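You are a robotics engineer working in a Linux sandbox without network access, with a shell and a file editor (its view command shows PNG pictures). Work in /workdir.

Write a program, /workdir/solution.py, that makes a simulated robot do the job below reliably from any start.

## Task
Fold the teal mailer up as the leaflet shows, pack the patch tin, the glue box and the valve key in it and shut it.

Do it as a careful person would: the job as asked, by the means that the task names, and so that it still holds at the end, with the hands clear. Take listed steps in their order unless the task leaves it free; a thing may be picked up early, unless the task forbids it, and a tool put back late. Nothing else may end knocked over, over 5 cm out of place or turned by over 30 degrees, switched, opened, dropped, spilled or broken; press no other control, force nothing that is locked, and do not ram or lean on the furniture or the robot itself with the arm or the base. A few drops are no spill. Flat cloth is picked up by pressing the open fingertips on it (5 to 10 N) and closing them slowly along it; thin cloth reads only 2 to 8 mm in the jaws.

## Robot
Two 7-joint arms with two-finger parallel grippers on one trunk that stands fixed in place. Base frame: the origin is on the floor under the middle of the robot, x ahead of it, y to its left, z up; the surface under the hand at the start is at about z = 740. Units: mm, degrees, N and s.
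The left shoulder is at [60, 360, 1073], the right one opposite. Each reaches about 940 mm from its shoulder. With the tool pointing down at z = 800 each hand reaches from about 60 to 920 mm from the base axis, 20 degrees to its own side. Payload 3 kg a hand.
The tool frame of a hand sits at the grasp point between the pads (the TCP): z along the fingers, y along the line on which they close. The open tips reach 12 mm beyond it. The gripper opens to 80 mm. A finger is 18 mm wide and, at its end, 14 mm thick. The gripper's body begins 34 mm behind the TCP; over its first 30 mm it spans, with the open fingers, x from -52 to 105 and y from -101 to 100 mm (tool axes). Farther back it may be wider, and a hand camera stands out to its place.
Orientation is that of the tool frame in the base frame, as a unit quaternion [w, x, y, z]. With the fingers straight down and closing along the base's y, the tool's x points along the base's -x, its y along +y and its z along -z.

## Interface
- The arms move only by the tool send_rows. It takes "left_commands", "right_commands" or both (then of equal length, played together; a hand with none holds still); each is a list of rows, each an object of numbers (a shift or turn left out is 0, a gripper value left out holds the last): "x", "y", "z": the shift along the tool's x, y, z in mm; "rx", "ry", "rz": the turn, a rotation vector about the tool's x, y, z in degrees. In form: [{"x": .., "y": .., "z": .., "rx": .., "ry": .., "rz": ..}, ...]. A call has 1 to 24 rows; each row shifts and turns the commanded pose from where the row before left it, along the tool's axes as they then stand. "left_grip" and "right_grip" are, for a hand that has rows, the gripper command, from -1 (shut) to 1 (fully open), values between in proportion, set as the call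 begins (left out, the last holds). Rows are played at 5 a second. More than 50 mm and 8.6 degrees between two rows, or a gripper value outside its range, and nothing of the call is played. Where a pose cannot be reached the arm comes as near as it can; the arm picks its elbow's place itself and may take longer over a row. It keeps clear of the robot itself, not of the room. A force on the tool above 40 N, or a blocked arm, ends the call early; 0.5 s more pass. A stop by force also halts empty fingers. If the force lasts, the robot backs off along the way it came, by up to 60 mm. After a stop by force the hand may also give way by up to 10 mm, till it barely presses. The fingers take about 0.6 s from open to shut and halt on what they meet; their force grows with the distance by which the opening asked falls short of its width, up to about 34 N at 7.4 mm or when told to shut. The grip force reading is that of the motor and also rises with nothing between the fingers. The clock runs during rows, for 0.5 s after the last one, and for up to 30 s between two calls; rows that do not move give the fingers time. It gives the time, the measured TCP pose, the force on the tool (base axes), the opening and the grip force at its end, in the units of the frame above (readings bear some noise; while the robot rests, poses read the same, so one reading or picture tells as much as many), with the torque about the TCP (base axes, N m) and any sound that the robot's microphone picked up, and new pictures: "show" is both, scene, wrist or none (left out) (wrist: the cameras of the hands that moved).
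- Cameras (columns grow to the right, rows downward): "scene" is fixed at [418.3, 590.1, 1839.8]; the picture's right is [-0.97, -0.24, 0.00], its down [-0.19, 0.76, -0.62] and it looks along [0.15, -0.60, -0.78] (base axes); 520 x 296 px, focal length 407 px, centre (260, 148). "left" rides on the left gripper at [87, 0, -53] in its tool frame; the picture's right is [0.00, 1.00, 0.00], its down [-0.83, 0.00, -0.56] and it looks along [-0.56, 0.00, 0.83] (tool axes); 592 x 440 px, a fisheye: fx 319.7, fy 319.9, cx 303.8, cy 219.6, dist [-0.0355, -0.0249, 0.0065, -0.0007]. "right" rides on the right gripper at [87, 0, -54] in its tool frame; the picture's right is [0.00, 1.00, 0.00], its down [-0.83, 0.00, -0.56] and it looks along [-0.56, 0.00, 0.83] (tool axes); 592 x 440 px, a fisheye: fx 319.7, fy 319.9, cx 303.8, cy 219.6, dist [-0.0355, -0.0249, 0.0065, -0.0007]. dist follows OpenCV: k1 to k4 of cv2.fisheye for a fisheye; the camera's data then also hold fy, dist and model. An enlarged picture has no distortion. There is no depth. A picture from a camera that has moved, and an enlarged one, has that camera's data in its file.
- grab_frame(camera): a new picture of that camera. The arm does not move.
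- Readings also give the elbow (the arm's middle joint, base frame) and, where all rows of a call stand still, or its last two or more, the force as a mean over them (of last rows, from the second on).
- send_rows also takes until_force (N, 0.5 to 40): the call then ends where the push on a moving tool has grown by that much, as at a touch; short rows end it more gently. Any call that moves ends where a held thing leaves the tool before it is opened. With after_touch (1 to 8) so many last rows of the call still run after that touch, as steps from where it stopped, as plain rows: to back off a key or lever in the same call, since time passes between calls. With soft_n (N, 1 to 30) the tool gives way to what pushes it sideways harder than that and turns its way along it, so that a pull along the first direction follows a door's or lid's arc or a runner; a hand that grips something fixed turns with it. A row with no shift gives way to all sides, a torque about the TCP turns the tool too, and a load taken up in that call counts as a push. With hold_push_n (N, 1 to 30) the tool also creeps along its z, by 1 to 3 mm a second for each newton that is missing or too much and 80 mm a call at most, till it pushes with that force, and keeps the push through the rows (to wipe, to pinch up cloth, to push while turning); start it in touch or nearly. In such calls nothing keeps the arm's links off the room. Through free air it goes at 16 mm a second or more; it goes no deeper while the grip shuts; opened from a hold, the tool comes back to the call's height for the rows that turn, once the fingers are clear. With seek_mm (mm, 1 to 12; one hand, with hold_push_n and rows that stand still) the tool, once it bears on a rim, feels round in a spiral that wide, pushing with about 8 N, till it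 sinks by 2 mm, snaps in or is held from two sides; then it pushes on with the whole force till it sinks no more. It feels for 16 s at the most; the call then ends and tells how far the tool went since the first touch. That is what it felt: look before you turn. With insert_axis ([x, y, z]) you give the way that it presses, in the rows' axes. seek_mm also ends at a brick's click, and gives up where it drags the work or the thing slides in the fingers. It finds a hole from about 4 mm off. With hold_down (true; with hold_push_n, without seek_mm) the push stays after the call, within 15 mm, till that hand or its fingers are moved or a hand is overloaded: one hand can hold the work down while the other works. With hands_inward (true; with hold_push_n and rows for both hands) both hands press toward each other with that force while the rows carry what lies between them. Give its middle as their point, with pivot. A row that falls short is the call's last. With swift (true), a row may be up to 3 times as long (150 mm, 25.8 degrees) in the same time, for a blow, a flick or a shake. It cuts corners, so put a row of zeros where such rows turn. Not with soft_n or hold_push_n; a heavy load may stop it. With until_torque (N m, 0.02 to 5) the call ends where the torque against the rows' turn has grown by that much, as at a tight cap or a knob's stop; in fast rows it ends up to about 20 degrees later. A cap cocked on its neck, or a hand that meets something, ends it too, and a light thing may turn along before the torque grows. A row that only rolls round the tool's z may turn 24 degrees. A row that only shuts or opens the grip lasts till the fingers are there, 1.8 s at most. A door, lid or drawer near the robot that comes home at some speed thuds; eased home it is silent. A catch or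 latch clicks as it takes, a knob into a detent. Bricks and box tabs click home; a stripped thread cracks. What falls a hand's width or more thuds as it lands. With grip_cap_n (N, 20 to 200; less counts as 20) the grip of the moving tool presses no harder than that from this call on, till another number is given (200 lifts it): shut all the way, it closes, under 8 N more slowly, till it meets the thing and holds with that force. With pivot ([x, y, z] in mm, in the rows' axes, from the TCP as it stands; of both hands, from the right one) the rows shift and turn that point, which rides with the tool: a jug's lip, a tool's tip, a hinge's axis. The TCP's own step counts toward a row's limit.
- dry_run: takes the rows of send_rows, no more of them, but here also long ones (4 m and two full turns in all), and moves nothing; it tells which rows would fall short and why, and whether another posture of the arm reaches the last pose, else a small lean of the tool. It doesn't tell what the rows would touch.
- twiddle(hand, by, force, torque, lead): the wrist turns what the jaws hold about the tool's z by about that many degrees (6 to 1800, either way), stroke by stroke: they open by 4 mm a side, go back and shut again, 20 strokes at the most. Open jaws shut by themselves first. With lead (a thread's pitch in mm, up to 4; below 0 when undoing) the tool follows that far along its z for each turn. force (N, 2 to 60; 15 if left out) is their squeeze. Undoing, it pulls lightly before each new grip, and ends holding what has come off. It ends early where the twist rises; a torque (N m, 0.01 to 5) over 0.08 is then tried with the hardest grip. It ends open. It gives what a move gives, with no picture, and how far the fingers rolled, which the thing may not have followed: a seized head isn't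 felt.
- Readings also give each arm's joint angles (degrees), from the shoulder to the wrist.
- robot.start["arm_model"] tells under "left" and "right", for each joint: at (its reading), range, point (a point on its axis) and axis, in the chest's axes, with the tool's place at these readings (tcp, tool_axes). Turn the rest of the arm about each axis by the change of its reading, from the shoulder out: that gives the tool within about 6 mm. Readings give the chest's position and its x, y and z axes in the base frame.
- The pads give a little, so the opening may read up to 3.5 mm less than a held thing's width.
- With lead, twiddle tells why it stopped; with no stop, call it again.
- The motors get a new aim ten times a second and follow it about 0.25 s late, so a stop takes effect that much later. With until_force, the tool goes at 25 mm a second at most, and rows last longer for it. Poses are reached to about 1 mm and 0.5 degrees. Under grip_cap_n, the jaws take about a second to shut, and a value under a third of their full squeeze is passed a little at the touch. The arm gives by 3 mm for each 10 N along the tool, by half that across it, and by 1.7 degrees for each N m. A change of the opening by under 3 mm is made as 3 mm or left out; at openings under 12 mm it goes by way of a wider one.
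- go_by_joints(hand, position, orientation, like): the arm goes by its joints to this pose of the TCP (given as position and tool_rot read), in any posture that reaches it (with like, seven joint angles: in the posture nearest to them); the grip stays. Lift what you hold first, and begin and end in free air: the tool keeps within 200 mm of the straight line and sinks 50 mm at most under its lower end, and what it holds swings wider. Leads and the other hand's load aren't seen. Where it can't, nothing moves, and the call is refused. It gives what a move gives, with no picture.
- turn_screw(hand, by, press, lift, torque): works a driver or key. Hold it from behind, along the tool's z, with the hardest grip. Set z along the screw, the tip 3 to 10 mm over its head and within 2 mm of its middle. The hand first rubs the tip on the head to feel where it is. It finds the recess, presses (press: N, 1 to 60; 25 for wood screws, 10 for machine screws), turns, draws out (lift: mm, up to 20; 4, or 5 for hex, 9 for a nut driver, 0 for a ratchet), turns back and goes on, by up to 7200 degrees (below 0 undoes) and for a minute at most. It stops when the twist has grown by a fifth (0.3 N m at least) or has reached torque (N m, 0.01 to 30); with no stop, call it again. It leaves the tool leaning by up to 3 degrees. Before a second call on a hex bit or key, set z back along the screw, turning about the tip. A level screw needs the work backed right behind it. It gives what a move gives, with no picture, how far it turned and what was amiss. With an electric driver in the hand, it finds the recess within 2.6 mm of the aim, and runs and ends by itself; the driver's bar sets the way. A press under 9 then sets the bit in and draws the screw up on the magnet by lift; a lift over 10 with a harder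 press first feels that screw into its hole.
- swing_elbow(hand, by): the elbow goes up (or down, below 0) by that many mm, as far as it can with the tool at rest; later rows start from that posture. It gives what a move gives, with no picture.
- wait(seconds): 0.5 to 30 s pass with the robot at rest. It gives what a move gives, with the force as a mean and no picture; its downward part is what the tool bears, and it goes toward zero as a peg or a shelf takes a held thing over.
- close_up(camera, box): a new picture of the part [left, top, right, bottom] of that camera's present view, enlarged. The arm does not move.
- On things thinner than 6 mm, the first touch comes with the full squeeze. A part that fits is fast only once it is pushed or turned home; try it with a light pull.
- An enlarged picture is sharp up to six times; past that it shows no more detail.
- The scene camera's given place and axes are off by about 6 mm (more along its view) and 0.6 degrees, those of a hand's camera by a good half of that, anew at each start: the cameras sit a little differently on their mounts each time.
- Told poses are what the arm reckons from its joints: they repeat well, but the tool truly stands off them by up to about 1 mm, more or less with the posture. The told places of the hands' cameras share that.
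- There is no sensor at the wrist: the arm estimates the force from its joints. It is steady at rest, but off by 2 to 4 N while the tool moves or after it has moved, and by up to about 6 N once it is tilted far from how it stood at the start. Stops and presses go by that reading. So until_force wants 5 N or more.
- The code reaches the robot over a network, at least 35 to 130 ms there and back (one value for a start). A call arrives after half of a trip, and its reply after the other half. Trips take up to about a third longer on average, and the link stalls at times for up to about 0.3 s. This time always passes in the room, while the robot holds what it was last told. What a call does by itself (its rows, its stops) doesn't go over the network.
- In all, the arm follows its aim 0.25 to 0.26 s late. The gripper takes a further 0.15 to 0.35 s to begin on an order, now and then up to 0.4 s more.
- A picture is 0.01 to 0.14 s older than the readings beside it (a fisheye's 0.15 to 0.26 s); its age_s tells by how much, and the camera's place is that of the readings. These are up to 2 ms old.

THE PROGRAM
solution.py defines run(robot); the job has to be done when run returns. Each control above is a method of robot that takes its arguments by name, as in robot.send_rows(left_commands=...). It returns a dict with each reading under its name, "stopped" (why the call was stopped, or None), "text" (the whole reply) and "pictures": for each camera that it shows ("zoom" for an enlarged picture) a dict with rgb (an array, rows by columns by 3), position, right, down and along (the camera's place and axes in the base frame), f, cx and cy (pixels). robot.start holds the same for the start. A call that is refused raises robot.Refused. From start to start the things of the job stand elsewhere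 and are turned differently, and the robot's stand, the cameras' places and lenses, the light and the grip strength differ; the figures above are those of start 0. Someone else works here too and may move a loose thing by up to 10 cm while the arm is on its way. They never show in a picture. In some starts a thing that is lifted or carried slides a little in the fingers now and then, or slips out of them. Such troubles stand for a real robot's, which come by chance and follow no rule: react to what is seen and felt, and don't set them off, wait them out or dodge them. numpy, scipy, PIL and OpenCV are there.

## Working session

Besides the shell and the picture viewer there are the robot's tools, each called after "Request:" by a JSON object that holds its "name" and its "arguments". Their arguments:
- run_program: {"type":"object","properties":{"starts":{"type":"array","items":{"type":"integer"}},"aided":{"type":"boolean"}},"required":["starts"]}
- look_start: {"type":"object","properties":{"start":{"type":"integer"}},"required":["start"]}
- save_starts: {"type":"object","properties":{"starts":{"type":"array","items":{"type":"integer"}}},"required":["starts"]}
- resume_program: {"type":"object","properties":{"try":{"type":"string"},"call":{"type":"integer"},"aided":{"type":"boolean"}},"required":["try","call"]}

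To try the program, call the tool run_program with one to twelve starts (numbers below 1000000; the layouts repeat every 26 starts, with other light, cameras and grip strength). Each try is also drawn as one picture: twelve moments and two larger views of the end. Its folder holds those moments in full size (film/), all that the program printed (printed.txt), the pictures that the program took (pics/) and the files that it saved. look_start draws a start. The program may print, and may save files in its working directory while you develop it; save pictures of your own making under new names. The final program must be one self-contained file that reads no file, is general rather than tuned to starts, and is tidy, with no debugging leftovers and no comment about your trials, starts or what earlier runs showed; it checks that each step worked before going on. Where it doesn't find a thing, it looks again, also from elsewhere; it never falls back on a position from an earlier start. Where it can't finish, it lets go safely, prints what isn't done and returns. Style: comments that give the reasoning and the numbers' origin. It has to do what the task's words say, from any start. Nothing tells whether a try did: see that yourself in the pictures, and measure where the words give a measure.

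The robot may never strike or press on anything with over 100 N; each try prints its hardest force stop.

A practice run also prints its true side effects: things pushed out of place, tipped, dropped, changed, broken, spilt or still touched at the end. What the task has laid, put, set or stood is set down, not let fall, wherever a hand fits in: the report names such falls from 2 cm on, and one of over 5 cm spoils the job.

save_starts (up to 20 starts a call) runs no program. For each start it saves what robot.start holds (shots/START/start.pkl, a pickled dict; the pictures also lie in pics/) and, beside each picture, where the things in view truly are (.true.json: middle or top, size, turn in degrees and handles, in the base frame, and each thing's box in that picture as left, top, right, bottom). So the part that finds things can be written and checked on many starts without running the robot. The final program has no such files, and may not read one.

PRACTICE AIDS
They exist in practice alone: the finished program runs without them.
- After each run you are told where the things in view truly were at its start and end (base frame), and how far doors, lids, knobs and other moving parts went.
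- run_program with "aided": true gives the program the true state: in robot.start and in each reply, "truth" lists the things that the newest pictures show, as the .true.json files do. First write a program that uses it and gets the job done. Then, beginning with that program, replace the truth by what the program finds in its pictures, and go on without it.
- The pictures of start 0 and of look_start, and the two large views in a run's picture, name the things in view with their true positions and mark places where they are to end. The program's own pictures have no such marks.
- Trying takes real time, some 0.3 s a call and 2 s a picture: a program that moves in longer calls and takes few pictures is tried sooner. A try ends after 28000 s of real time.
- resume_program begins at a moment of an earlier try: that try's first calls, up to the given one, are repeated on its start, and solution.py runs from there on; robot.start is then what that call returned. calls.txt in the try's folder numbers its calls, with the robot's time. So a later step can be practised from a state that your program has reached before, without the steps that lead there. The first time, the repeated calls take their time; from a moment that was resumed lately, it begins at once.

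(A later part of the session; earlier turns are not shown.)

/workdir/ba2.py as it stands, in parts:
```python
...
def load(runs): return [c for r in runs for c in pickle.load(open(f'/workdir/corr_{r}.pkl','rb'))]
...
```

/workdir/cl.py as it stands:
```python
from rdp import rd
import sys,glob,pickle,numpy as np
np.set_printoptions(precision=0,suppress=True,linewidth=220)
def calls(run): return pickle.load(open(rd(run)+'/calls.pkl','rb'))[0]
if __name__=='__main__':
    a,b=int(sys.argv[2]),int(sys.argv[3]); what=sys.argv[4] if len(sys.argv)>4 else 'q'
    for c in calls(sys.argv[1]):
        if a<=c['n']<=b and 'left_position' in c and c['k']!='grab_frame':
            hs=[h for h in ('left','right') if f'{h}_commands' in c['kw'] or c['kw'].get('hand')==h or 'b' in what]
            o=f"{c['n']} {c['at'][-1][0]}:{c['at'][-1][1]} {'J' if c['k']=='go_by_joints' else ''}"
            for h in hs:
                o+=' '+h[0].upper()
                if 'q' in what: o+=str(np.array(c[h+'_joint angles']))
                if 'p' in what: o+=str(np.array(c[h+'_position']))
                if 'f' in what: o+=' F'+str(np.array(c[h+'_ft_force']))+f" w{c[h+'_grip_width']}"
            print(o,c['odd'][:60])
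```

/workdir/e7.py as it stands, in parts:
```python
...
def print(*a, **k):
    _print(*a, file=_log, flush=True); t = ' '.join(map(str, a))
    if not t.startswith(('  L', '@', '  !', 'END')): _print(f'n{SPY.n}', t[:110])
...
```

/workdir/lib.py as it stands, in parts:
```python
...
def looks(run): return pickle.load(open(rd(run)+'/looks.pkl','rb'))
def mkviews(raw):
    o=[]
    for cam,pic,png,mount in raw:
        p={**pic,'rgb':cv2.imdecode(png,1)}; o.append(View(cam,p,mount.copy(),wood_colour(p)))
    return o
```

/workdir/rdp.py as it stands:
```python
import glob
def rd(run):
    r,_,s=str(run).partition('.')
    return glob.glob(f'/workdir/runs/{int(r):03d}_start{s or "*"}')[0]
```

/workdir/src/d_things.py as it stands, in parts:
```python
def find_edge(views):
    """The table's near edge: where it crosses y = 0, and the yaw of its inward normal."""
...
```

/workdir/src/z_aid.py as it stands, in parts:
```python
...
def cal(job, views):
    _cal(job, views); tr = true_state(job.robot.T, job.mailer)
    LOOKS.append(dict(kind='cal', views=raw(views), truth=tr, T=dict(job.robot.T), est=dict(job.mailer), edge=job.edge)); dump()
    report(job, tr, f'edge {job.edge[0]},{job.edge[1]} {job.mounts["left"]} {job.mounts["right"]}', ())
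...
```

```bash
cd /workdir && sed -n 420,700p src/g_job.py; cat src/z_aid.py; cat b.sh sm.sh t11.py mock.py
```

```text
            work.go(astride_tuck(0), step=20)
            self.pinch(work, CARD)
            tuck = set_after(69, self.share)
            work.go([astride_tuck(angle) for angle in [*range(5, 71, 5), *span(65, tuck, 5)]])
            work.grip(30)
            work.go(backed_off(work.aim, 60), step=20)
        else:
            work.come_to(shifted(on_tuck(tuck, 40), 0, -100, 0), 30)
        work.go(on_tuck(tuck, 25), 0)
        work.go(on_tuck(tuck, 3), step=15)
        work.go([on_tuck(angle) for angle in span(tuck, 144, 6)], still=2)
        work.go([on_tuck(angle) for angle in range(134, 63, -10)])
        work.shift(0, 0, 40)
        self.leave_side_wall(hold)

    def fold_wing(self, side):
        """A wing finds its own way into the box only if it rests at 86° or more."""
        work, hold = self.pair(side)
        angle = np.clip(10 + 88 / self.share, 150, 172)  # at 172° it lies on the lid
        opening = CARD + WING_LEVER * sind(angle)
        self.hold_side_wall(hold)
        start = at_wing(0, gap=12)
        work.come_to(shifted(start, 0, -70, 30), WING_OPENING)
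        work.go([shifted(start, 0, -60, 0), start], step=20)
        self.expect({f'{side} wing': 94}, 40)
        work.go([at_wing(angle) for angle in range(0, 141, 10)], still=1)
        work.go(at_wing(angle, opening), opening, step=5, still=3)
        self.arms.wait(15)
        work.go(at_wing(140), WING_OPENING, step=5, still=2)
        work.go([at_wing(angle) for angle in range(130, 69, -10)])
        work.shift(0, -60, 0)
        self.leave_side_wall(hold)

    def shut_lid(self):
        """Carries lid and tuck down together until the tuck is inside; then presses the lid home."""
        work, _ = self.pair('right')
        lid, tuck = self.mailer['lid'], self.mailer['tuck']
        self.expect({'lid': 91, 'tuck': 88}, 60)
        if lid < 66:
            start = on_roof(lid, tuck, 8)
            work.come_to(shifted(start, 0, -100, 60), ROOF_OPENING)
            work.go([shifted(start, 0, 0, 40), start], step=20)
            work.go([on_roof(lid, angle) for angle in span(tuck, ROOF_ANGLE, 5)], still=1)
            work.go([on_roof(angle) for angle in span(lid, 70, 3)], still=1, retries=0)
            work.go([on_lid(70, lean, ROOF_OPENING) for lean in (34, 28, 21, 14)])
        else:
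            work.come_to(shifted(on_lid(70, 10, 40), 0, 0, 60), 40)
        work.go(on_lid(70, 10, 40), 40, step=2 if lid < 66 else 10, still=2)
        work.go([on_lid(angle, np.interp(angle, (72, 90), (10, -8)), 40) for angle in range(72, 95, 2)],
                still=2, retries=0)
        work.shift(0, 0, 60)

    def is_shut(self):
        """A lid can only rest this low with its tuck and wings inside."""
        lid = lid_by_print(self.pictures, self.mailer)
        if lid is not None:
            self.mailer = {**self.mailer, 'lid': lid}
        return lid is not None and lid >= 90

    # ----- The things

    def place_of(self, thing):
        for x in (560, 640, 480):
            if not self.places.get(thing.name):
                self.surveyed = self.overview(x)
                self.find(thing, self.surveyed)
        if not self.places[thing.name]:
            raise Trouble(f'the {thing.name} is not to be seen')
        return self.places[thing.name]

    def over(self, name, thing, place, yaw):
        """The hand, in a frame on the thing whose u runs along it and as near to yaw as may be."""
        yaw += wrap(place[2] - yaw, 180) * (thing.length > thing.width)
        return self.hand(name, {'x': place[0], 'y': place[1], 'yaw': yaw}), yaw

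    def take(self, thing):
        """Picks the thing off the table; gives the hand, and the thing's yaw in the hand's frame."""
        place = self.place_of(thing)
        name = self.working = HANDS[int(place[1] < self.mailer['y'])]
        # The wrist turns further with its camera towards the arm's own side.
        hand, yaw = self.over(name, thing, place, 30 if name == 'right' else -30)
        self.hand(name).withdraw(turn(Z, yaw - self.mailer['yaw']) @ GRASP[1])
        for _ in range(4):
            # It may be moved while the arm is on its way, so the hand goes down only on a fresh look.
            hand.go(shifted(GRASP, 0, 0, 130), 80, step=45, still=2)
            self.places[thing.name] = None
            before, place = place, thing.find([self.view(name)], *around(place, 150))
            if place is None:
                raise Trouble('it is no longer where it was')
            hand, yaw = self.over(name, thing, place, yaw)
            if np.hypot(*np.subtract(place, before)[:2]) < 8:
                break
        hand.go([shifted(GRASP, 0, 0, 90), shifted(GRASP, 0, 0, 20)], thing.width + 26, step=25)
        if not hand.go(GRASP, step=5, still=1, until_force=10):
            raise Trouble('the fingers met something on the way down')
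        hand.grip(0, 6, grip_cap_n=20)  # the glue box is a light carton
        # After a fall it may lie on its side.
        if min(abs(hand.opening + 1 - width) for width in (thing.width, HEIGHT)) > 5:
            raise Trouble(f'the fingers closed to {hand.opening} mm')
        self.arms.carrying = True
        return hand, place[2] - yaw

    def release(self, hand):
        self.arms.carrying = False
        hand.grip(hand.opening + 10, 3, grip_cap_n=200)
        hand.shift(0, 0, 30, step=10)
        hand.shift(0, 0, 100)

    def busy_area(self, plan, goals):
        """Where the blank will slide and the hands will pass lower than the things' tops."""
        busy = np.zeros(plan.points.shape[:2], np.uint8)

        def mark(frame, polygon):
            corners = np.array(polygon, float) @ turn(Z, frame['yaw'])[:2, :2].T + (frame['x'], frame['y'])
            cv2.fillPoly(busy, [np.int32((corners - plan.points[0, 0])[:, ::-1] / plan.cell)], 1)

        for start, end, polygons in ((self.mailer, goals[0], [panel[3] for panel in PANELS.values()]),
                                     (*goals, [rectangle(-55, 55, -FLAP_END, FLAP_END)])):
            for part in np.linspace(0, 1.15, 12):
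                for polygon in polygons:
                    mark({key: start[key] + part * (end[key] - start[key]) for key in BASE}, polygon)
        mark(goals[0], rectangle(150, 260, -190, 0))  # the hand under the lid
        mark(goals[0], rectangle(-60, 60, 0, 240))  # the hand on the left flap
        mark(goals[1], rectangle(-110, 110, -330, 330))  # the hands at the ears and the side flaps
        mark(goals[1], ring(50, 190, 18))  # a hand that took a thing from here would brush the lid
        return busy

    def clear_the_way(self, goals):
        """Sets aside each thing that lies where the folding needs room."""
        plan = Plan((self.edge[0] - 50, 850), (-650, 550), 5)
        room = cv2.distanceTransform(1 - self.busy_area(plan, goals), cv2.DIST_L2, 5) * plan.cell
        bare = plan.votes(self.surveyed, [view.wood for view in self.surveyed], 0) > 0.4
        bare = np.pad(cv2.medianBlur(np.uint8(bare), 3)[1:-1, 1:-1], 1)
        elbow_room = cv2.distanceTransform(bare, cv2.DIST_L2, 5) * plan.cell

        def distance(place):
            return np.linalg.norm(plan.points - place[:2], axis=-1)

        def is_clear(thing):
            return room.flat[np.argmin(distance(self.place_of(thing)))] > thing.length / 2 + 22

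        def set_aside(thing):
            free = (room > thing.length / 2 + 36) & (elbow_room > thing.length / 2 + 25)
            for neighbour in set(THINGS) - {thing}:
                free &= distance(self.place_of(neighbour)) > 115
            if not free.any():
                raise Trouble('there is no room for it')
            nearest = np.argmin(np.where(free, distance(self.place_of(thing)), np.inf))
            self.move(thing, plan.points.reshape(-1, 2)[nearest])

        for thing in THINGS:
            self.ensure(f'set the {thing.name} aside', lambda: is_clear(thing), set_aside, thing, tries=5)

    def move(self, thing, spot):
        """Carries it just high enough to clear the other things."""
        hand, yaw = self.take(thing)
        shift = (vec(*spot, TABLE) - hand.origin) @ hand.axes
        hand.go([shifted(GRASP, 0, 0, 24), shifted(GRASP, *(shift + 24 * Z))], step=25)
        hand.go(shifted(GRASP, *shift), step=5, still=1, until_force=8)
        self.release(hand)
        self.places[thing.name] = (*spot, yaw + hand.yaw)

    def in_mailer_frame(self, place):
        return (vec(*place[:2], 0) - vec(self.mailer['x'], self.mailer['y'], 0)) @ turn(Z, self.mailer['yaw'])

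    def pack(self, thing):
        u, v, _ = self.in_mailer_frame(self.place_of(thing))
        # If it has fallen beside the mailer, the hand, 105 mm round, would meet a wall or a wing.
        if np.hypot(max(abs(u) - WALL_U, 0), max(abs(v) - 125, 0)) < 110:
            self.drag({'y': self.mailer['y'] + v - np.copysign(245, v)})
            return
        hand, yaw = self.take(thing)
        hand.shift(0, 0, 30, step=15)
        hand.shift(0, 0, CARRY_HEIGHT - 30)
        hand = self.hand(hand.name)
        (u, v, z), axes = hand.aim
        wide = hand.side * max(hand.side * v, 250)  # the body reaches 101 mm, the wings 124 mm
        hand.go([(vec(u, wide, z), axes), (vec(-30, hand.side * 250, z), GRASP[1]),
                 shifted(GRASP, -4, thing.slot, CARRY_HEIGHT)], step=30, swing=6, still=2)
        # It may have slid in the fingers, and the glue box has only 5 mm to spare at each end.
        carried = *(hand.origin + hand.axes @ vec(-4, thing.slot, 0))[:2], hand.yaw + yaw
        seen = thing.refine([self.view(hand.name)], carried, CARRY_HEIGHT)
        slid = np.subtract(seen, carried) @ hand.axes[:, 0]
        slot = shifted(GRASP, -slid, thing.slot, DROP_HEIGHT)
        hand.go(shifted(slot, 0, 0, CARRY_HEIGHT - DROP_HEIGHT - 8), step=10)
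        hand.go(slot, step=5, still=1, until_force=8)
        # Against the back wall the things leave the tuck its 3 mm behind the front wall.
        hand.shift(5, 0, 0, step=3, still=1)
        self.release(hand)

    def is_packed(self, thing):
        place = thing.find(self.pictures, *around([self.mailer['x'], self.mailer['y']], 130), CARD)
        if place is None:
            return False
        u, v, _ = self.in_mailer_frame(place)
        return abs(u) < WALL_U and abs(v) < WALL_V

    # ----- All of it, in the leaflet's order

    def do(self):
        def rests(name, least):
            return lambda: self.mailer[name] > least

        self.survey()
        # 79 mm behind the edge the front wall overhangs by 30 mm. Once the front and back walls are
        # up, the mailer goes further in, to where the arms have room for their leaning poses.
        at_edge, further_in = (self.on_table(79, max(0, 430 - self.edge[0]) / 2),
                               self.on_table(580 - self.edge[0]))
        self.clear_the_way((at_edge, further_in))
        self.look()
        self.ensure('slide the blank to the edge', lambda: self.lies_at(at_edge, 6), self.slide, at_edge,
                    tries=7)
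        self.ensure('lift the lid off the table', rests('back wall', 9), self.crease_lid_up)
        self.ensure('fold the front wall', rests('front wall', 79), self.fold_front_wall)
        self.share = self.mailer['front wall'] / 158
        self.ensure('fold the back wall', rests('back wall', 55), self.fold_back_wall)
        self.ensure('slide the mailer in', lambda: self.lies_at(further_in, 15), self.slide, further_in,
                    tries=5)
        for side in ('right', 'left'):
            self.ensure(f'fold the {side} ears',
                        lambda: min(self.mailer[f'{side} {end} ear'] for end in ('front', 'back')) > 58,
                        self.fold_ears, side)
        for side in HANDS:
            self.ensure(f'fold the {side} wall', lambda: self.side_is_done(side), self.fold_side_wall, side)
        for thing in THINGS:
            self.ensure(f'pack the {thing.name}', lambda: self.is_packed(thing), self.pack, thing, tries=8)
        self.ensure('draw the mailer back', lambda: self.lies_at(further_in, 25), self.drag, further_in)
        self.ensure('fold the tuck', rests('tuck', 55), self.fold_tuck)
        for side in ('right', 'left'):
            self.ensure(f'fold the {side} wing', rests(f'{side} wing', 85), self.fold_wing, side)
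        self.ensure('shut the lid', self.is_shut, self.shut_lid)


def run(robot):
    job = Job(robot)
    try:
        job.do()
    except (Trouble, robot.Refused) as trouble:
        print(f'Not done: {trouble}')
        job.let_go()
    else:
        print('The mailer is folded, packed and shut.')


# ===== dev only
import pickle, traceback, copy, time
np.set_printoptions(precision=1, suppress=True, linewidth=200)
SH = {'floor': 'tip', 'front wall': 'F', 'back wall': 'B', 'lid': 'lid', 'tuck': 'tuck'}
SH.update({f'{s} {n}': s[0] + k for s in HANDS for n, k in (('front ear', 'fe'), ('back ear', 'be'), ('wing', 'w'), ('outer wall', 'o'), ('wall top', 't'), ('inner wall', 'i'))})
TN = {n: 'teal mailer ' + {'tuck': 'tuck flap'}.get(n, n.replace(' wing', ' lid wing')) for n in PANELS}
CALLS = []
_print, _log = print, open('log.txt', 'w')
def print(*a, **k):
    _print(*a, file=_log, flush=True); t = ' '.join(map(str, a))
    if not t.startswith(('  L', '@', '  !', 'END')): _print(f'n{SPY.n}', t[:110])
class Spy:
    def __init__(s, r): s.r = r; s.start = r.start; s.Refused = r.Refused; s.n = 0; s.T = {}; s.last = r.start
    def __getattr__(s, k):
        def f(**kw):
            s.n += 1; o = getattr(s.r, k)(**kw); s.last = o
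            if k == 'grab_frame': s.T.update({t['name']: t for t in o.get('truth', [])})
            odd = ' | '.join(l for l in o['text'].split('\n') if l and not l.startswith(('time_s', 'left_', 'right_', 'chest', 'left joints allow', 'right joints allow', 'truth', 'stops so far')))
            fr = [x for x in traceback.extract_stack() if x.name not in ('f', 'play', 'go', 'shift', 'grip', 'by_joints', 'wrapped', 'wait')]
            CALLS.append(dict(n=s.n, k=k, at=[(x.name, x.lineno) for x in fr[-3:]], odd=odd, kw=kw, **{a: b for a, b in o.items() if a.startswith(('left_', 'right_', 'time_s'))}))
            if odd and k != 'grab_frame':
                odd = odd.replace('; the commanded pose is now the measured one', '').replace(' (the readings are from after the stop)', '').replace('the force on the tool ', '').replace(', approached as far as the arm can', '')
                print(f'  ! {s.n} {fr[-1].name}:{fr[-1].lineno} {odd[:170]}')
            return o
        return f
def true_state(T, prior):
    m = T.get('teal mailer')
    if not m: return None
    A = {n: T[TN[n]]['now'] for n in PANELS if TN[n] in T}; A['floor'] = float(m['tilt']) if m['tilt'] > 1.5 and A.get('back wall', 0) < 25 else 0.
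    full = {**prior, **A}; P = placements(full); a = [P['floor'][0] @ vec(0, 0, 1.5) + P['floor'][1]]; b = [m['centre']]
    for n in ('front wall', 'back wall', 'left outer wall', 'right outer wall'):
        if TN[n] in T: a.append(P[n][0] @ vec(*PANELS[n][1], 1.5) + P[n][1]); b.append(T[TN[n]]['pivot'])
    a = np.array(a)[:, :2]; b = np.array(b)[:, :2]; da = a - a.mean(0); db = b - b.mean(0); y0 = m['yaw'] + 90
    yaw = np.degrees(np.arctan2((da[:, 0] * db[:, 1] - da[:, 1] * db[:, 0]).sum() + 8000 * sind(y0), (da * db).sum() + 8000 * cosd(y0)))
    c = b.mean(0) - turn(Z, yaw)[:2, :2] @ a.mean(0)
    return {'x': c[0], 'y': c[1], 'yaw': yaw, **A}
USE_TRUTH = False
STOP_AFTER = None
LOOKS = []
_fit, _pics, _cal, _view = Job.fit, Job.pictures_of_mailer, Job.calibrate, Job.view
def raw(views): return [(v.camera, {k: x for k, x in v.picture.items() if k != 'rgb'}, cv2.imencode('.png', v.picture['rgb'])[1], v.mount.copy()) for v in views]
def dump(): pickle.dump(LOOKS, open('looks.pkl', 'wb')); pickle.dump((CALLS, STATES), open('calls.pkl', 'wb'))
def report(job, tr, tag, shown):
    m = job.mailer
    if tr is None:
        print(f"  L{len(LOOKS) - 1} n{job.robot.n} {tag} ({m['x']:.0f},{m['y']:.0f},{m['yaw']:.0f})", ' '.join(f'{SH[n]}={m[n]:.0f}' for n in shown if n in SH)); return
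    print(f"  L{len(LOOKS) - 1} n{job.robot.n} {tag} ({tr['x']:.0f},{tr['y']:.0f},{tr['yaw']:.0f}) err", vec(*[m[k] - tr[k] for k in BASE]), ' '.join(f'{SH[n]}={tr[n]:.0f}({m[n] - tr[n]:+.0f})' for n in PANELS if n in tr and (n in shown or abs(m[n] - tr[n]) > 5)), *[f'{SH[n]}~{m[n]:.0f}' for n in shown if n in SH and n not in tr])
def pics(job, names): job.robot.T = {}; return _pics(job, names)
def fit(job, views):
    prior = dict(job.mailer); found = _fit(job, views); tr = true_state(job.robot.T, prior)
    LOOKS.append(dict(kind='look', views=raw(views), prior=prior, doubts=dict(job.doubts), truth=tr, T=dict(job.robot.T), est=dict(job.mailer), n=job.robot.n, places=dict(job.places), edge=job.edge, share=job.share, latched=set(job.latched))); dump()
    report(job, tr, f'q{found:.2f}', job.doubts)
    if USE_TRUTH and tr: job.mailer = {**job.mailer, **tr}
    return found
def cal(job, views):
    _cal(job, views); tr = true_state(job.robot.T, job.mailer)
    LOOKS.append(dict(kind='cal', views=raw(views), truth=tr, T=dict(job.robot.T), est=dict(job.mailer), edge=job.edge)); dump()
    report(job, tr, f'edge {job.edge[0]},{job.edge[1]} {job.mounts["left"]} {job.mounts["right"]}', ())
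Job.fit, Job.pictures_of_mailer, Job.calibrate = fit, pics, cal
_find = Thing.find
def find(s, views, *a, **k):
    o = _find(s, views, *a, **k); t = SPY.T.get(s.name)
    LOOKS.append(dict(kind='thing', name=s.name, views=raw(views) if len(views) <= 2 else None, truth=t, est=o, args=(a, k)))
    print(f'  L{len(LOOKS) - 1} {s.name}', None if o is None else vec(*o), '' if not (t and o) else f"err {vec(o[0] - t['centre'][0], o[1] - t['centre'][1], wrap(o[2] - t['yaw'], 180) * (s.length > s.width))}"); return o
Thing.find = find
_refine = Thing.refine
def refine(s, views, place, lift):
    o = _refine(s, views, place, lift); t = SPY.T.get(s.name)
    if lift > 20:
        LOOKS.append(dict(kind='held', name=s.name, views=raw(views), truth=t, est=o, args=(place, lift)))
        print(f'  L{len(LOOKS) - 1} held {s.name} slid', np.subtract(o, place), t and (vec(*t['centre']) - (*place[:2], TABLE + 8 + lift), t['tilt']))
    return o
Thing.refine = refine
def announce(name):
    f = getattr(Job, name)
    def wrapped(job, *a, **k):
        print(f"@ {name} {' '.join(x if isinstance(x, str) else x.name for x in a if isinstance(x, (str, Thing)))} n{job.robot.n} {job.arms.reply['time_s']:.0f}s")
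        o = f(job, *a, **k)
        if name == STOP_AFTER: job.look(); raise SystemExit
        return o
    setattr(Job, name, wrapped)
for n in 'slide crease_lid_up fold_front_wall fold_back_wall fold_ears fold_side_wall roll_flap fold_tuck fold_wing shut_lid take move pack drag'.split(): announce(n)
STATES, RESUME, STEP = {}, None, [0]
KEEP = ('mailer', 'mounts', 'woods', 'edge', 'places', 'share', 'doubts', 'last_seen', 'latched')
def counted(name):
    f = getattr(Job, name)
    def wrapped(job, *a, **k):
        STEP[0] += 1
        if RESUME and STEP[0] < RESUME['step']: return
        if RESUME and STEP[0] == RESUME['step']: job.__dict__.update(copy.deepcopy(RESUME['job'])); job.arms.aims = dict(RESUME['aims']); job.pictures = [View(c, {**p, 'rgb': np.zeros((440, 592, 3), np.uint8)}, m, job.woods[c]) for c, p, m in RESUME['cams']]
        STATES[job.robot.n] = copy.deepcopy(dict(step=STEP[0], n=job.robot.n, job={k: getattr(job, k) for k in KEEP if hasattr(job, k)}, aims=job.arms.aims, am=job.arms.models, cams=[(v.camera, {k: x for k, x in v.picture.items() if k != 'rgb'}, v.mount) for v in job.pictures]))
        return f(job, *a, **k)
    setattr(Job, name, wrapped)
counted('ensure')
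def resume_from(blob):
    global RESUME
    RESUME = pickle.loads(__import__('base64').b64decode(blob))
    def survey(job): job.__dict__.update(copy.deepcopy(RESUME['job']))
    Job.survey, Job.clear_the_way = survey, lambda *a: STEP.__setitem__(0, 3)
    look = Job.look
    Job.look = lambda job, *a, **k: look(job, *a, **k) if STEP[0] >= RESUME['step'] else None
_run = run
def run(robot):
    global SPY
    SPY = Spy(robot)
    if RESUME: SPY.n = RESUME['n']; SPY.start = {**robot.start, 'arm_model': RESUME['am']}
    try: (main if 'main' in globals() else _run)(SPY)
    except SystemExit: pass
    except Exception: [print(l) for l in traceback.format_exc().split('\n')[-8:]]
    dump()
    print('END', {n: (t['centre'], t['yaw'], t['tilt']) for n, t in SPY.T.items() if n in ('patch tin', 'glue box', 'valve key')})
#!/bin/bash
# b.sh            -> final build;  b.sh 'python lines' -> dev build
cd /workdir; cat src/[a-g]_*.py > solution.py
if [ $# -gt 0 ]; then cat src/z_aid.py >> solution.py; printf '%s\n' "$@" >> solution.py; fi
python -c "import ast;ast.parse(open('solution.py').read())"
#!/bin/bash
# sm.sh RUNNO -> summary of the logs
cd /workdir; for d in runs/$(printf %03d $1)_*; do echo "== $d"; python - $d <<'PY'
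import sys,re
L=open(sys.argv[1]+'/log.txt').read().split('\n'); mx=0; ev=[]; vals=[]
for l in L:
    m=re.search(r'n\d+ q.*err \[(.*?)\](.*)',l)
    if m:
        e=[abs(float(x)) for x in m[1].split()]; mx=max(mx,e[0],e[1])
        vals+=[v for v in m[2].split() if v.split('=')[0].split('~')[0] in('F','B','rbe','lbe','rw','lw','lid','tuck','tip')]
    if l.startswith('  !') and 'click' not in l and 'as much' not in l: ev.append(l.split()[1]+':'+l.split()[2].split(':')[0]+':'+('40N' if '40 N' in l else 'left' if 'held thing' in l else l.split('(')[-1][:60]))
print(' maxerr',mx,' '.join(vals)); print(' steps',' '.join(l.split()[1][:9] for l in L if l.startswith('@') and l.split()[1] in('slide','move','pack','drag','settle')),'|',*ev); print(' ',[l for l in L if l.startswith('END')])
PY
done
exec(open('/workdir/lib.py').read())
import sys
for r in sys.argv[1:]:
    L=looks(r); cal=[l for l in L if l['kind']=='cal']
    if cal:
        V=mkviews(cal[0]['views'])[:4]; e=cal[0]['edge'][0]
        for t in THINGS:
            t0=time.time(); o=t.find(V,(e-20,e+420),(-650,550)); T=cal[0]['T'].get(t.name)
            print(r,t.name,o and vec(*o),o and T and vec(o[0]-T['centre'][0],o[1]-T['centre'][1],wrap(o[2]-T['yaw'],180)),round(time.time()-t0,1))
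    for i,l in enumerate(L):
        if l['kind']=='thing' and l['views']:
            t=[x for x in THINGS if x.name==l['name']][0]; o=t.find(mkviews(l['views']),*l['args'][0],**l['args'][1]); T=l['truth']
            print('  ',i,t.name,o and vec(*o),o and T and vec(o[0]-T['centre'][0],o[1]-T['centre'][1],wrap(o[2]-T['yaw'],180)))
import sys,traceback
exec(open('/workdir/k2.py').read()); exec(compile(open('/workdir/src/g_job.py').read(),'g_job','exec'))
LIM=np.array(AM['right']['range'])
class Mock:
    Refused=type('Refused',(Exception,),{})
    def __init__(s):
        s.q={h:vec(*AM[h]['at']) for h in HANDS}; s.cmd={h:fk(h,s.q[h])[:2] for h in HANDS}; s.w={h:80 for h in HANDS}; s.start={**s.reply(),'arm_model':AM}; s.seen=set()
    def reply(s):
        o={'stopped':None,'text':'click'*bool('roll_flap' in [x.name for x in traceback.extract_stack()] and abs(s.cmd['left'][1][2,1])+abs(s.cmd['right'][1][2,1])>.33),'time_s':0}
        for h in HANDS:
            x,y,z,w=Rotation.from_matrix(s.cmd[h][1]).as_quat(); o.update({h+'_position':s.cmd[h][0]+vec(0,0,max(0,754-s.cmd[h][0][2])*(s.cmd[h][0][2]>740)*2),h+'_tool_rot':[w,x,y,z],h+'_grip_width':s.w[h]})
        return o
    def note(s,msg):
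        fr=[x for x in traceback.extract_stack() if x.filename=='g_job']; ex=[x for x in traceback.extract_stack() if x.filename=='e_arms' and x.name in('withdraw','come_to','press')]
        print(f'  {fr[-1].name}:{fr[-1].lineno} {ex[-1].name if ex else ""} {msg}')
    def check(s,hs,errs,Q):
        m=''
        for h in hs:
            if errs[h]>.004: m+=f' {h} SHORT {errs[h]*300:.0f} {s.q[h]}'
            J=np.array([q[h] for q in Q]); mg=np.minimum(J-LIM[:,0],LIM[:,1]-J).min(0)
            if mg.min()<5: m+=f' {h} limit j{mg.argmin()+1} {mg.min():.0f}'
            if abs(J[:,5]).min()<4: m+=f' {h} j6~0'
        c=min(clear(q['left'],q['right'],1)[0] for q in Q[::2]+Q[-1:])
        if c[0]<32: q=min(Q,key=lambda q:clear(q['left'],q['right'],1)[0]); m+=f' clear {c}'+(f" {q['left']} {q['right']} {fk('left',q['left'])[2][4]} {fk('right',q['right'])[2][4]}" if 'w6' in c else '')
        if m: s.note(m)
    def send_rows(s,**k):
        hs=[h for h in HANDS if h+'_commands' in k]; errs={h:0 for h in hs}; Q=[]
        for i in range(len(k[hs[0]+'_commands'])):
            for h in hs:
                r=k[h+'_commands'][i]; p,R=s.cmd[h]; d=vec(r['x'],r['y'],r['z']); w=vec(r['rx'],r['ry'],r['rz']); assert np.linalg.norm(d)<=50 and np.linalg.norm(w)<=8.6
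                s.cmd[h]=(p+R@d,R@Rotation.from_rotvec(w,degrees=True).as_matrix()); s.q[h],e=ik(h,*s.cmd[h],s.q[h],None,40); errs[h]=max(errs[h],e)
            Q.append(dict(s.q))
        for h in hs:
            if h+'_grip' in k: s.w[h]=(k[h+'_grip']+1)*40
        s.check(hs,errs,Q); return s.reply()
    def go_by_joints(s,hand,position,orientation,like):
        w,x,y,z=orientation; P=vec(*position),Rotation.from_quat([x,y,z,w]).as_matrix(); q,e=ik(hand,*P,like,vec(*like),80)
        p0=s.cmd[hand][0]; path=np.array([fk(hand,s.q[hand]+t*(q-s.q[hand]))[0] for t in np.linspace(0,1,12)]); dev=np.linalg.norm(path-np.linspace(p0,P[0],12),axis=1).max(); sink=min(p0[2],P[0][2])-path[:,2].min()
        if dev>260: s.note(f'{hand} joint path dev {dev:.0f} sink {sink:.0f} {s.q[hand]} -> {q}')
        s.q[hand],s.cmd[hand]=q,P; s.check([hand],{hand:e},[dict(s.q)]); return s.reply()
    def wait(s,seconds): return s.reply()
def fit(s,v):
    s.mailer.update({f'{side} {n}':a for side in s.latched for n,a in LATCHED.items()})
    if abs(s.mailer['x']-s.edge[0]-79)<1 and PERT and not s.mailer['back wall']>50 and s.mailer['back wall']>5: s.mailer['x']+=PERT[0]; s.mailer['yaw']+=PERT[1]
PERT=None
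def mock(edge,blank=(120,-60,-20),only=None):
    job=Job(Mock()); job.edge=(edge,0); job.mailer={'x':edge+blank[0],'y':blank[1],'yaw':blank[2],**dict.fromkeys(PANELS,0.)}
    Job.view=lambda s,c:None; Job.fit=fit; Job.pinch=staticmethod(lambda h,t:h.grip(0)); Job.calibrate=lambda s,v:None; Job.find=lambda *a:None; Job.clear_the_way=lambda *a:None
    globals()['find_blank']=lambda v:job.mailer; globals()['find_edge']=lambda v:job.edge
    job.places={'glue box':(edge+100,-420,50),'valve key':(edge+300,-300,-70),'patch tin':(edge+350,340,0)}; PL=dict(job.places); packed=set()
    Thing.find=lambda s,*a:PL[s.name]; Thing.refine=lambda s,v,p,l:p; Job.is_packed=lambda s,t:s.places[t.name] is None
    def grip(h,o,rows=2,**k):
        h.go(h.aim,o,still=rows,**k)
        if k.get('grip_cap_n')==20: job.arms.reply[h.name+'_grip_width']=[t for t in THINGS if job.places[t.name] is None][-1].width
    Hand.grip=grip
    job.do()
if __name__=='__main__':
    for e in sys.argv[1:]:
        print('edge',e); e=[int(x) for x in e.split(',')]; PERT=e[1:]; mock(e[0])
```

```bash
cd /workdir && python t11.py 67.0 67.6; python cl.py 67.3 8 14 qp; ls runs/067_start0 runs/067_start0/pics; cat runs/067_start0/log.txt
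```

```text
67.0 glue box None None 0.5
67.0 valve key None None 0.5
67.0 patch tin None None 0.1
67.6 glue box None None 0.5
67.6 valve key None None 0.4
67.6 patch tin None None 0.1
8 overview:1095  L[ 15.  -0.   6. 124.  -0.  56. -69.][ 560.  169. 1040.] R[  9.  -0.  12. 124.   0.  57. -69.][ 560. -170. 1040.] 
11 overview:1098  L[  6.  -6.  -3. 130.  -0.  55. -87.][ 560.  330. 1040.] R[  1.  -6.   3. 130.   1.  56. -87.][ 560. -330. 1040.] 
12 withdraw:823  L[ 20.  13.  10. 118.  -3.  50. -59.][568.  76. 970.] 
13 withdraw:830 J L[ 27.  12.   2. 118.  -0.  49.  29.][569.  77. 970.] 
14 survey:1118  L[44. 43.  7. 72. -5. 66. 52.][ 549. -204.  960.] left hand out of reach, approached as far as the arm can: ro
runs/067_start0:
calls.pkl
calls.txt
film
film.png
log.txt
looks.pkl
pics
printed.txt
solution.py

runs/067_start0/pics:
000_left.json
000_left.png
000_right.json
000_right.png
000_scene.json
000_scene.png
007_left.json
007_left.png
008_right.json
008_right.png
011_left.json
011_left.png
012_right.json
012_right.png
018_left.json
018_left.png
023_left.json
023_left.png
031_right.json
031_right.png
036_right.json
036_right.png
047_left.json
047_left.png
048_right.json
048_right.png
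050_left.json
050_left.png
051_right.json
051_right.png
060_left.json
060_left.png
061_right.json
061_right.png
063_left.json
063_left.png
064_right.json
064_right.png
073_left.json
073_left.png
074_right.json
074_right.png
076_left.json
076_left.png
077_right.json
077_right.png
  L0 n31 edge 710,-2.5 [-0.6  4.4  4.3  0.2  0.4 -0.4] [ 1.   3.2 -0.7  0.1  0.2  0. ] (546,-165,-22) err [0.1 0.6 0.1] 
  L1 glue box None 
  L2 valve key None 
  L3 patch tin None 
  L4 glue box None 
  L5 glue box None 
  L6 glue box None 
Not done: the glue box is not to be seen
END {'patch tin': ([590.0, 109.0, 748.0], -172.0, 0), 'glue box': ([459.0, -467.0, 748.0], 111.0, 0), 'valve key': ([573.0, -454.0, 748.0], 155.0, 0)}
```

```bash
cd /workdir && head -1 runs/067_start6/log.txt; cat lib.py; cat > t26.py <<'E'
exec(open('/workdir/lib.py').read())
import sys
rows=[]
for r in sys.argv[1:]:
    L=looks(r); cal=[l for l in L if l['kind']=='cal'][0]; V=mkviews(cal['views'])[:4]
    print(r,find_edge(V))
    rows.append(np.hstack([cv2.resize(v.picture['rgb'],(296,220)) for v in V]))
    rows.append(np.hstack([cv2.resize(np.uint8(np.dstack([v.wood*255,v.teal*255,v.teal*0])),(296,220)) for v in V]))
cv2.imwrite('pics/m.png',np.vstack(rows)[...,::-1])
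E
python t26.py 67.0 67.6
```

```text
  L0 n31 edge 704,-1.5 [-2.8  1.7  7.1 -0.4  0.1  0.1] [ 2.1  1.2 -3.4 -0.1  0.2 -0.2] (551,-71,-13) err [ 0.8 -0.5  0.2] 
from rdp import rd
import glob,json,pickle,time
for f in ('a_base','b_card','c_see'): exec(compile(open(f'/workdir/src/{f}.py').read(),f,'exec'))
from PIL import Image
np.set_printoptions(precision=2,suppress=True,linewidth=200)
def overlay(view,mailer,scale=2,crop=True):
    placed=world_placements(mailer); panel,pts,nrm,line=visible_edges(view,placed); px=view.project(pts); off=edge_offsets(view,px,nrm,line,4)
    im=cv2.resize(view.picture['rgb'],None,fx=scale,fy=scale,interpolation=cv2.INTER_CUBIC); im=np.uint8(255*(im/255.)**.7)
    for p,o,l in zip(px,off,line):
        c=(255,0,0) if not abs(o)<1.5 else (255,255,0) if l else (255,255,255)
        cv2.circle(im,tuple(np.int32(((p+.5)*scale-.5)*8)),8,c,-1,cv2.LINE_AA,3)
    if crop and len(px):
        lo=np.maximum(np.int32(px.min(0)-20)*scale,0); hi=np.int32(px.max(0)+20)*scale; im=im[lo[1]:hi[1],lo[0]:hi[0]]
    return im
def sheet(ims,cols,fn='/workdir/pics/m.png'):
    H=max(i.shape[0] for i in ims); W=max(i.shape[1] for i in ims); M=np.zeros((H*((len(ims)+cols-1)//cols),W*cols,3),np.uint8)
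    for k,i in enumerate(ims): M[k//cols*H:k//cols*H+i.shape[0],k%cols*W:k%cols*W+i.shape[1]]=i
    Image.fromarray(M).save(fn)
exec(compile(open('/workdir/src/d_things.py').read(),'d','exec'))
def looks(run): return pickle.load(open(rd(run)+'/looks.pkl','rb'))
def mkviews(raw):
    o=[]
    for cam,pic,png,mount in raw:
        p={**pic,'rgb':cv2.imdecode(png,1)}; o.append(View(cam,p,mount.copy(),wood_colour(p)))
    return o
67.0 (np.int64(402), np.float64(0.0))
67.6 (np.int64(452), np.float64(0.0))
```

View /workdir/pics/m.png

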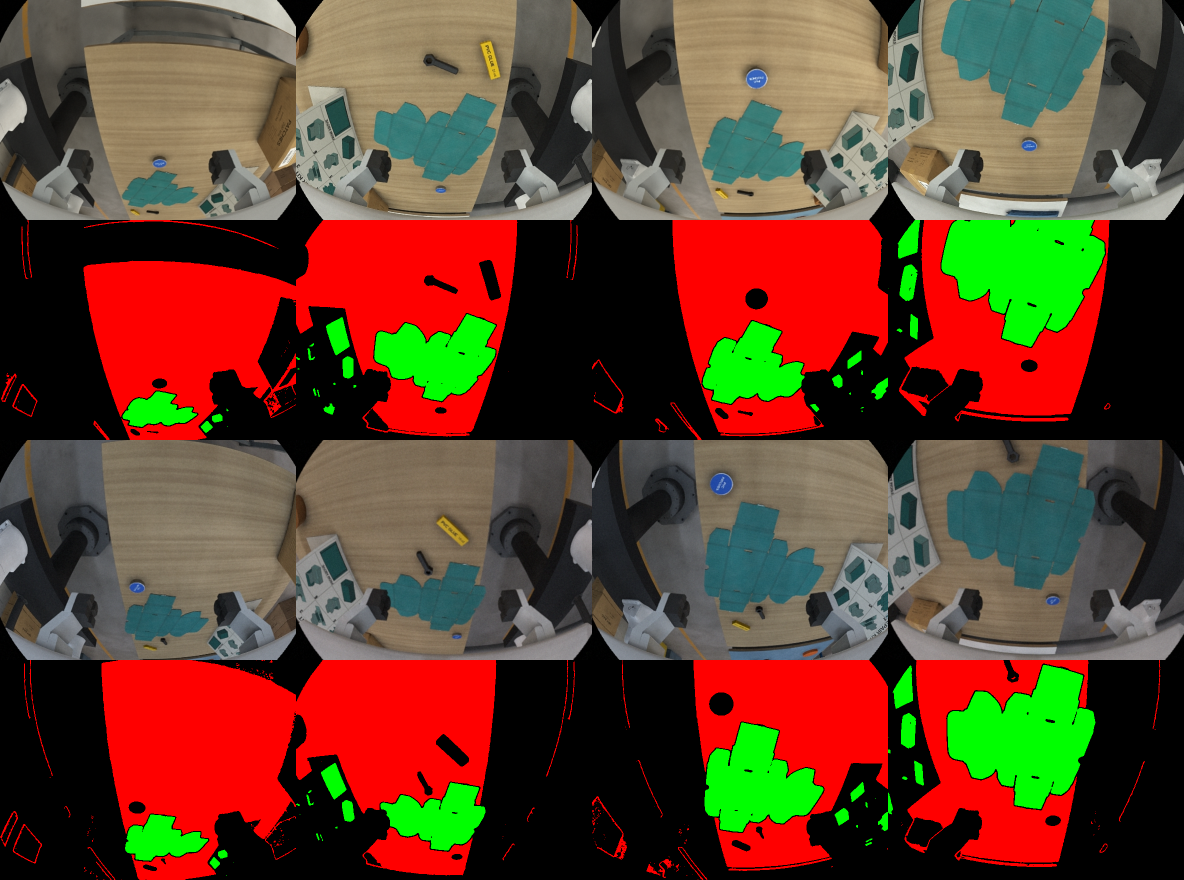

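```bash
cd /workdir && python cl.py 67.2 155 164 qpf; grep -n "160\b" runs/067_start2/log.txt; python cl.py 67.5 158 163 pf; cat > t27.py <<'E'
import json,glob
for s in range(26):
    f=glob.glob(f'shots/{s}/**/*scene.true.json',recursive=True)[0]
    T=json.load(open(f)); T=T if isinstance(T,list) else T.get('things',T)
    D={t['name']:t for t in T}
    print(s,*[f"{n[:5]} {[round(x) for x in D[n]['centre'][:2]]} {D[n]['yaw']:.0f}" for n in ('teal mailer','glue box','valve key','patch tin') if n in D],sep=' | ')
E
python t27.py; cat runs/067_start2/log.txt | tail -42
```

```text
155 come_to:834  R[  3.  38.   5. 100.  61.  46.  62.][ 730. -189.  870.] F[-2. -1. -0.] w0.0 
156 withdraw:830 J L[  4. -11.   4. 147.   1.  44.  12.][490. 295. 970.] F[-1. -1. -2.] w80.0 
157 come_to:834  L[ 24.  22.  16. 127. -11.  33.  52.][481.   4. 850.] F[-2. -2. -1.] w80.0 
158 press:841  L[ 27.  32.  12. 125. -15.  24.  55.][481.   4. 773.] F[-1. -1.  0.] w80.0 
159 press:842  L[ 28.  35.  11. 124. -16.  22.  55.][481.   4. 755.] F[-5.  4. 19.] w80.0 
160 fold_back_wall:1301  R[ 8. 53. 10. 91. 68. 36. 57.][ 723. -100.  755.] F[0. 0. 1.] w0.0 stopped in row 4 (right hand): the force on the tool passed 
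161 fold_back_wall:1301  L[ 28.  35.  11. 124. -16.  22.  55.][481.   4. 755.] F[-6.  4. 18.] w80.0 R[ 8. 54. 10. 91. 68. 35. 56.][725. -99. 755.] F[-1.  0.  2.] w0.0 
162 fold_back_wall:1302  R[11. 55. 11. 88. 68. 33. 59.][722. -56. 755.] F[ 2. -2.  1.] w0.0 
163 fold_back_wall:1303  R[11. 46. 11. 95. 63. 38. 62.][706. -56. 818.] F[-1. -1.  2.] w0.0 
164 lift:850  L[ 27.  34.  11. 124. -16.  23.  55.][482.   4. 764.] F[-1. -1. -2.] w80.0 
23:  ! 160 fold_back_wall:1301 stopped in row 4 (right hand): passed its limit at 54 N
158 press:842  L[528. -13. 756.] F[-3.  3. 15.] w80.1 
159 fold_back_wall:1301  R[ 772. -119.  755.] F[-0.  0.  0.] w0.0 
160 fold_back_wall:1302  R[768. -74. 755.] F[-1. -1.  0.] w0.0 
161 fold_back_wall:1303  R[748. -76. 824.] F[-0.  0. -2.] w0.0 stopped in row 24 (left hand): the force on the tool passed 
162 fold_back_wall:1303  L[529. -14. 755.] F[-4.  3. 14.] w79.8 R[751. -74. 817.] F[-2.  0. -0.] w0.0 
163 lift:850  L[528. -13. 764.] F[-0. -0. -1.] w80.1 
0 | teal  [546, -165] -112 | glue  [459, -467] 111 | valve [573, -454] 155 | patch [590, 109] -172
1 | teal  [470, -61] -106 | glue  [490, -323] 66 | valve [446, -501] -4 | patch [402, 141] 94
2 | teal  [571, -33] -63 | glue  [507, -455] -88 | valve [614, -309] 112 | patch [576, 194] 173
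3 | teal  [523, -224] -81 | glue  [500, -507] 54 | valve [701, -490] 128 | patch [540, 140] 179
4 | teal  [616, 50] -63 | glue  [755, -228] 21 | valve [645, -298] -39 | patch [607, 324] -101
5 | teal  [574, -62] -88 | glue  [794, -274] -123 | valve [699, -385] -101 | patch [713, 197] -168
6 | teal  [551, -71] -103 | glue  [543, -387] 134 | valve [622, -283] -71 | patch [510, 188] -118
7 | teal  [580, -29] -91 | glue  [481, -317] 36 | valve [596, -383] -120 | patch [483, 162] 170
8 | teal  [614, -112] -113 | glue  [723, -351] -18 | valve [510, -377] 96 | patch [804, 213] 41
9 | teal  [602, -142] -73 | glue  [514, -473] -140 | valve [480, -351] 165 | patch [692, 129] 52
10 | teal  [589, -3] -71 | glue  [510, -316] -150 | valve [701, -302] 60 | patch [596, 318] -133
11 | teal  [548, -33] -71 | glue  [640, -403] 13 | valve [583, -288] -177 | patch [726, 246] 133
12 | teal  [558, -57] -122 | glue  [571, -320] 99 | valve [717, -391] -35 | patch [572, 179] -55
13 | teal  [596, -60] -107 | glue  [510, -338] -79 | valve [608, -337] -116 | patch [556, 159] -114
14 | teal  [580, -56] -116 | glue  [438, -360] 147 | valve [661, -338] -146 | patch [461, 148] -58
15 | teal  [571, 50] -90 | glue  [575, -290] 49 | valve [660, -222] -101 | patch [810, 338] 35
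16 | teal  [617, -70] -76 | glue  [625, -492] -25 | valve [728, -340] 165 | patch [595, 244] 30
17 | teal  [613, -23] -74 | glue  [597, -361] 78 | valve [527, -245] -136 | patch [765, 284] -12
18 | teal  [512, -63] -65 | glue  [570, -383] 148 | valve [754, -208] -108 | patch [561, 260] -139
19 | teal  [465, -114] -124 | glue  [412, -436] -118 | valve [647, -468] -46 | patch [541, 251] 120
20 | teal  [611, -97] -103 | glue  [668, -336] -2 | valve [842, -316] -76 | patch [688, 248] -17
21 | teal  [579, -91] -63 | glue  [561, -323] 174 | valve [546, -438] -2 | patch [666, 224] -27
22 | teal  [562, 71] -92 | glue  [666, -201] 167 | valve [481, -334] 63 | patch [455, 262] 148
23 | teal  [556, -111] -69 | glue  [801, -238] 32 | valve [803, -345] -15 | patch [636, 196] 149
24 | teal  [496, -48] -115 | glue  [509, -456] 37 | valve [571, -349] -155 | patch [456, 175] 81
25 | teal  [577, -69] -83 | glue  [444, -200] 109 | valve [731, -252] -154 | patch [618, 298] 167
  L19 n330 q0.83 (570,1,4) err [ 0.2 -0.3 -0.1] B=88(-0) ro~30
@ roll_flap right n330 652s
  ! 338 roll_flap:1410 heard: click
  L20 n351 q0.85 (571,1,4) err [ 0.  -0.2  0.2]  ro~89 B~88
  L21 glue box None 
@ pack glue box n351 692s
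@ take glue box n351 692s
  L22 glue box [ 508.  -454.5  272.5] err [1.  0.5 0.5]
  L23 held glue box slid [-0.9 -1.1 -0.5] (array([-0.4, -0.4, -1. ]), 1)
  L24 n375 q0.85 (572,1,4) err [ 0.3 -0.1 -0.2] 
  L25 glue box [574.3  37.4 185. ] err [ 0.3 -0.6  1. ]
  L26 valve key None 
@ pack valve key n375 730s
@ take valve key n375 730s
  L27 valve key [ 637.  -409.6  292. ] err [0.  1.4 0. ]
pack the valve key: the fingers closed to 0.0 mm
  L28 n390 q0.85 (572,1,4) err [ 0.1  0.  -0.2] 
  L29 valve key None 
@ pack valve key n390 753s
  L30 valve key [ 540.8 -419.3  298.5] err [-0.2  1.7  0.5]
@ take valve key n401 765s
  L31 valve key [ 540.8 -420.4  298. ] err [-0.2  0.6  0. ]
  L32 held valve key slid [ 0.1 -2.  -1.5] (array([-0.1, -0.9,  0. ]), 0)
  L33 n427 q0.88 (572,0,4) err [0.  0.4 0. ] 
  L34 valve key [580.7 -42.8 184. ] err [-0.3  1.2  0. ]
  L35 patch tin None 
@ pack patch tin n427 806s
@ take patch tin n427 806s
  L36 patch tin [753. 216.   0.] err [-2.  2.  0.]
  L37 held patch tin slid [-1.9  1.1  0. ] (array([2.5, 0.9, 0. ]), 0)
  L38 n450 q0.83 (572,0,4) err [0.7 0.5 0.2] 
  L39 patch tin [581.2  -5.    0. ] err [-0.8 -1.  -0. ]
@ fold_tuck  n450 843s
  L40 n478 q0.84 (572,0,4) err [ 1.2 -0.1  0.5] tuck=71(+2)
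@ fold_wing right n478 898s
  L41 n502 q0.84 (572,-1,5) err [0.5 0.8 0.1] rw=98(+0)
@ fold_wing left n502 963s
  L42 n526 q0.86 (572,0,5) err [0.4 0.4 0.2] lw=98(-1)
@ shut_lid  n526 1029s
  L43 n543 q0.85 (562,-1,5) err [0.  0.2 0.3] lid=91(-7) tuck~89
The mailer is folded, packed and shut.
END {'patch tin': ([572.0, -7.0, 751.0], -151.0, 0), 'glue box': ([561.0, 38.0, 751.0], -175.0, 0), 'valve key': ([572.0, -47.0, 751.0], 6.0, 0)}
```

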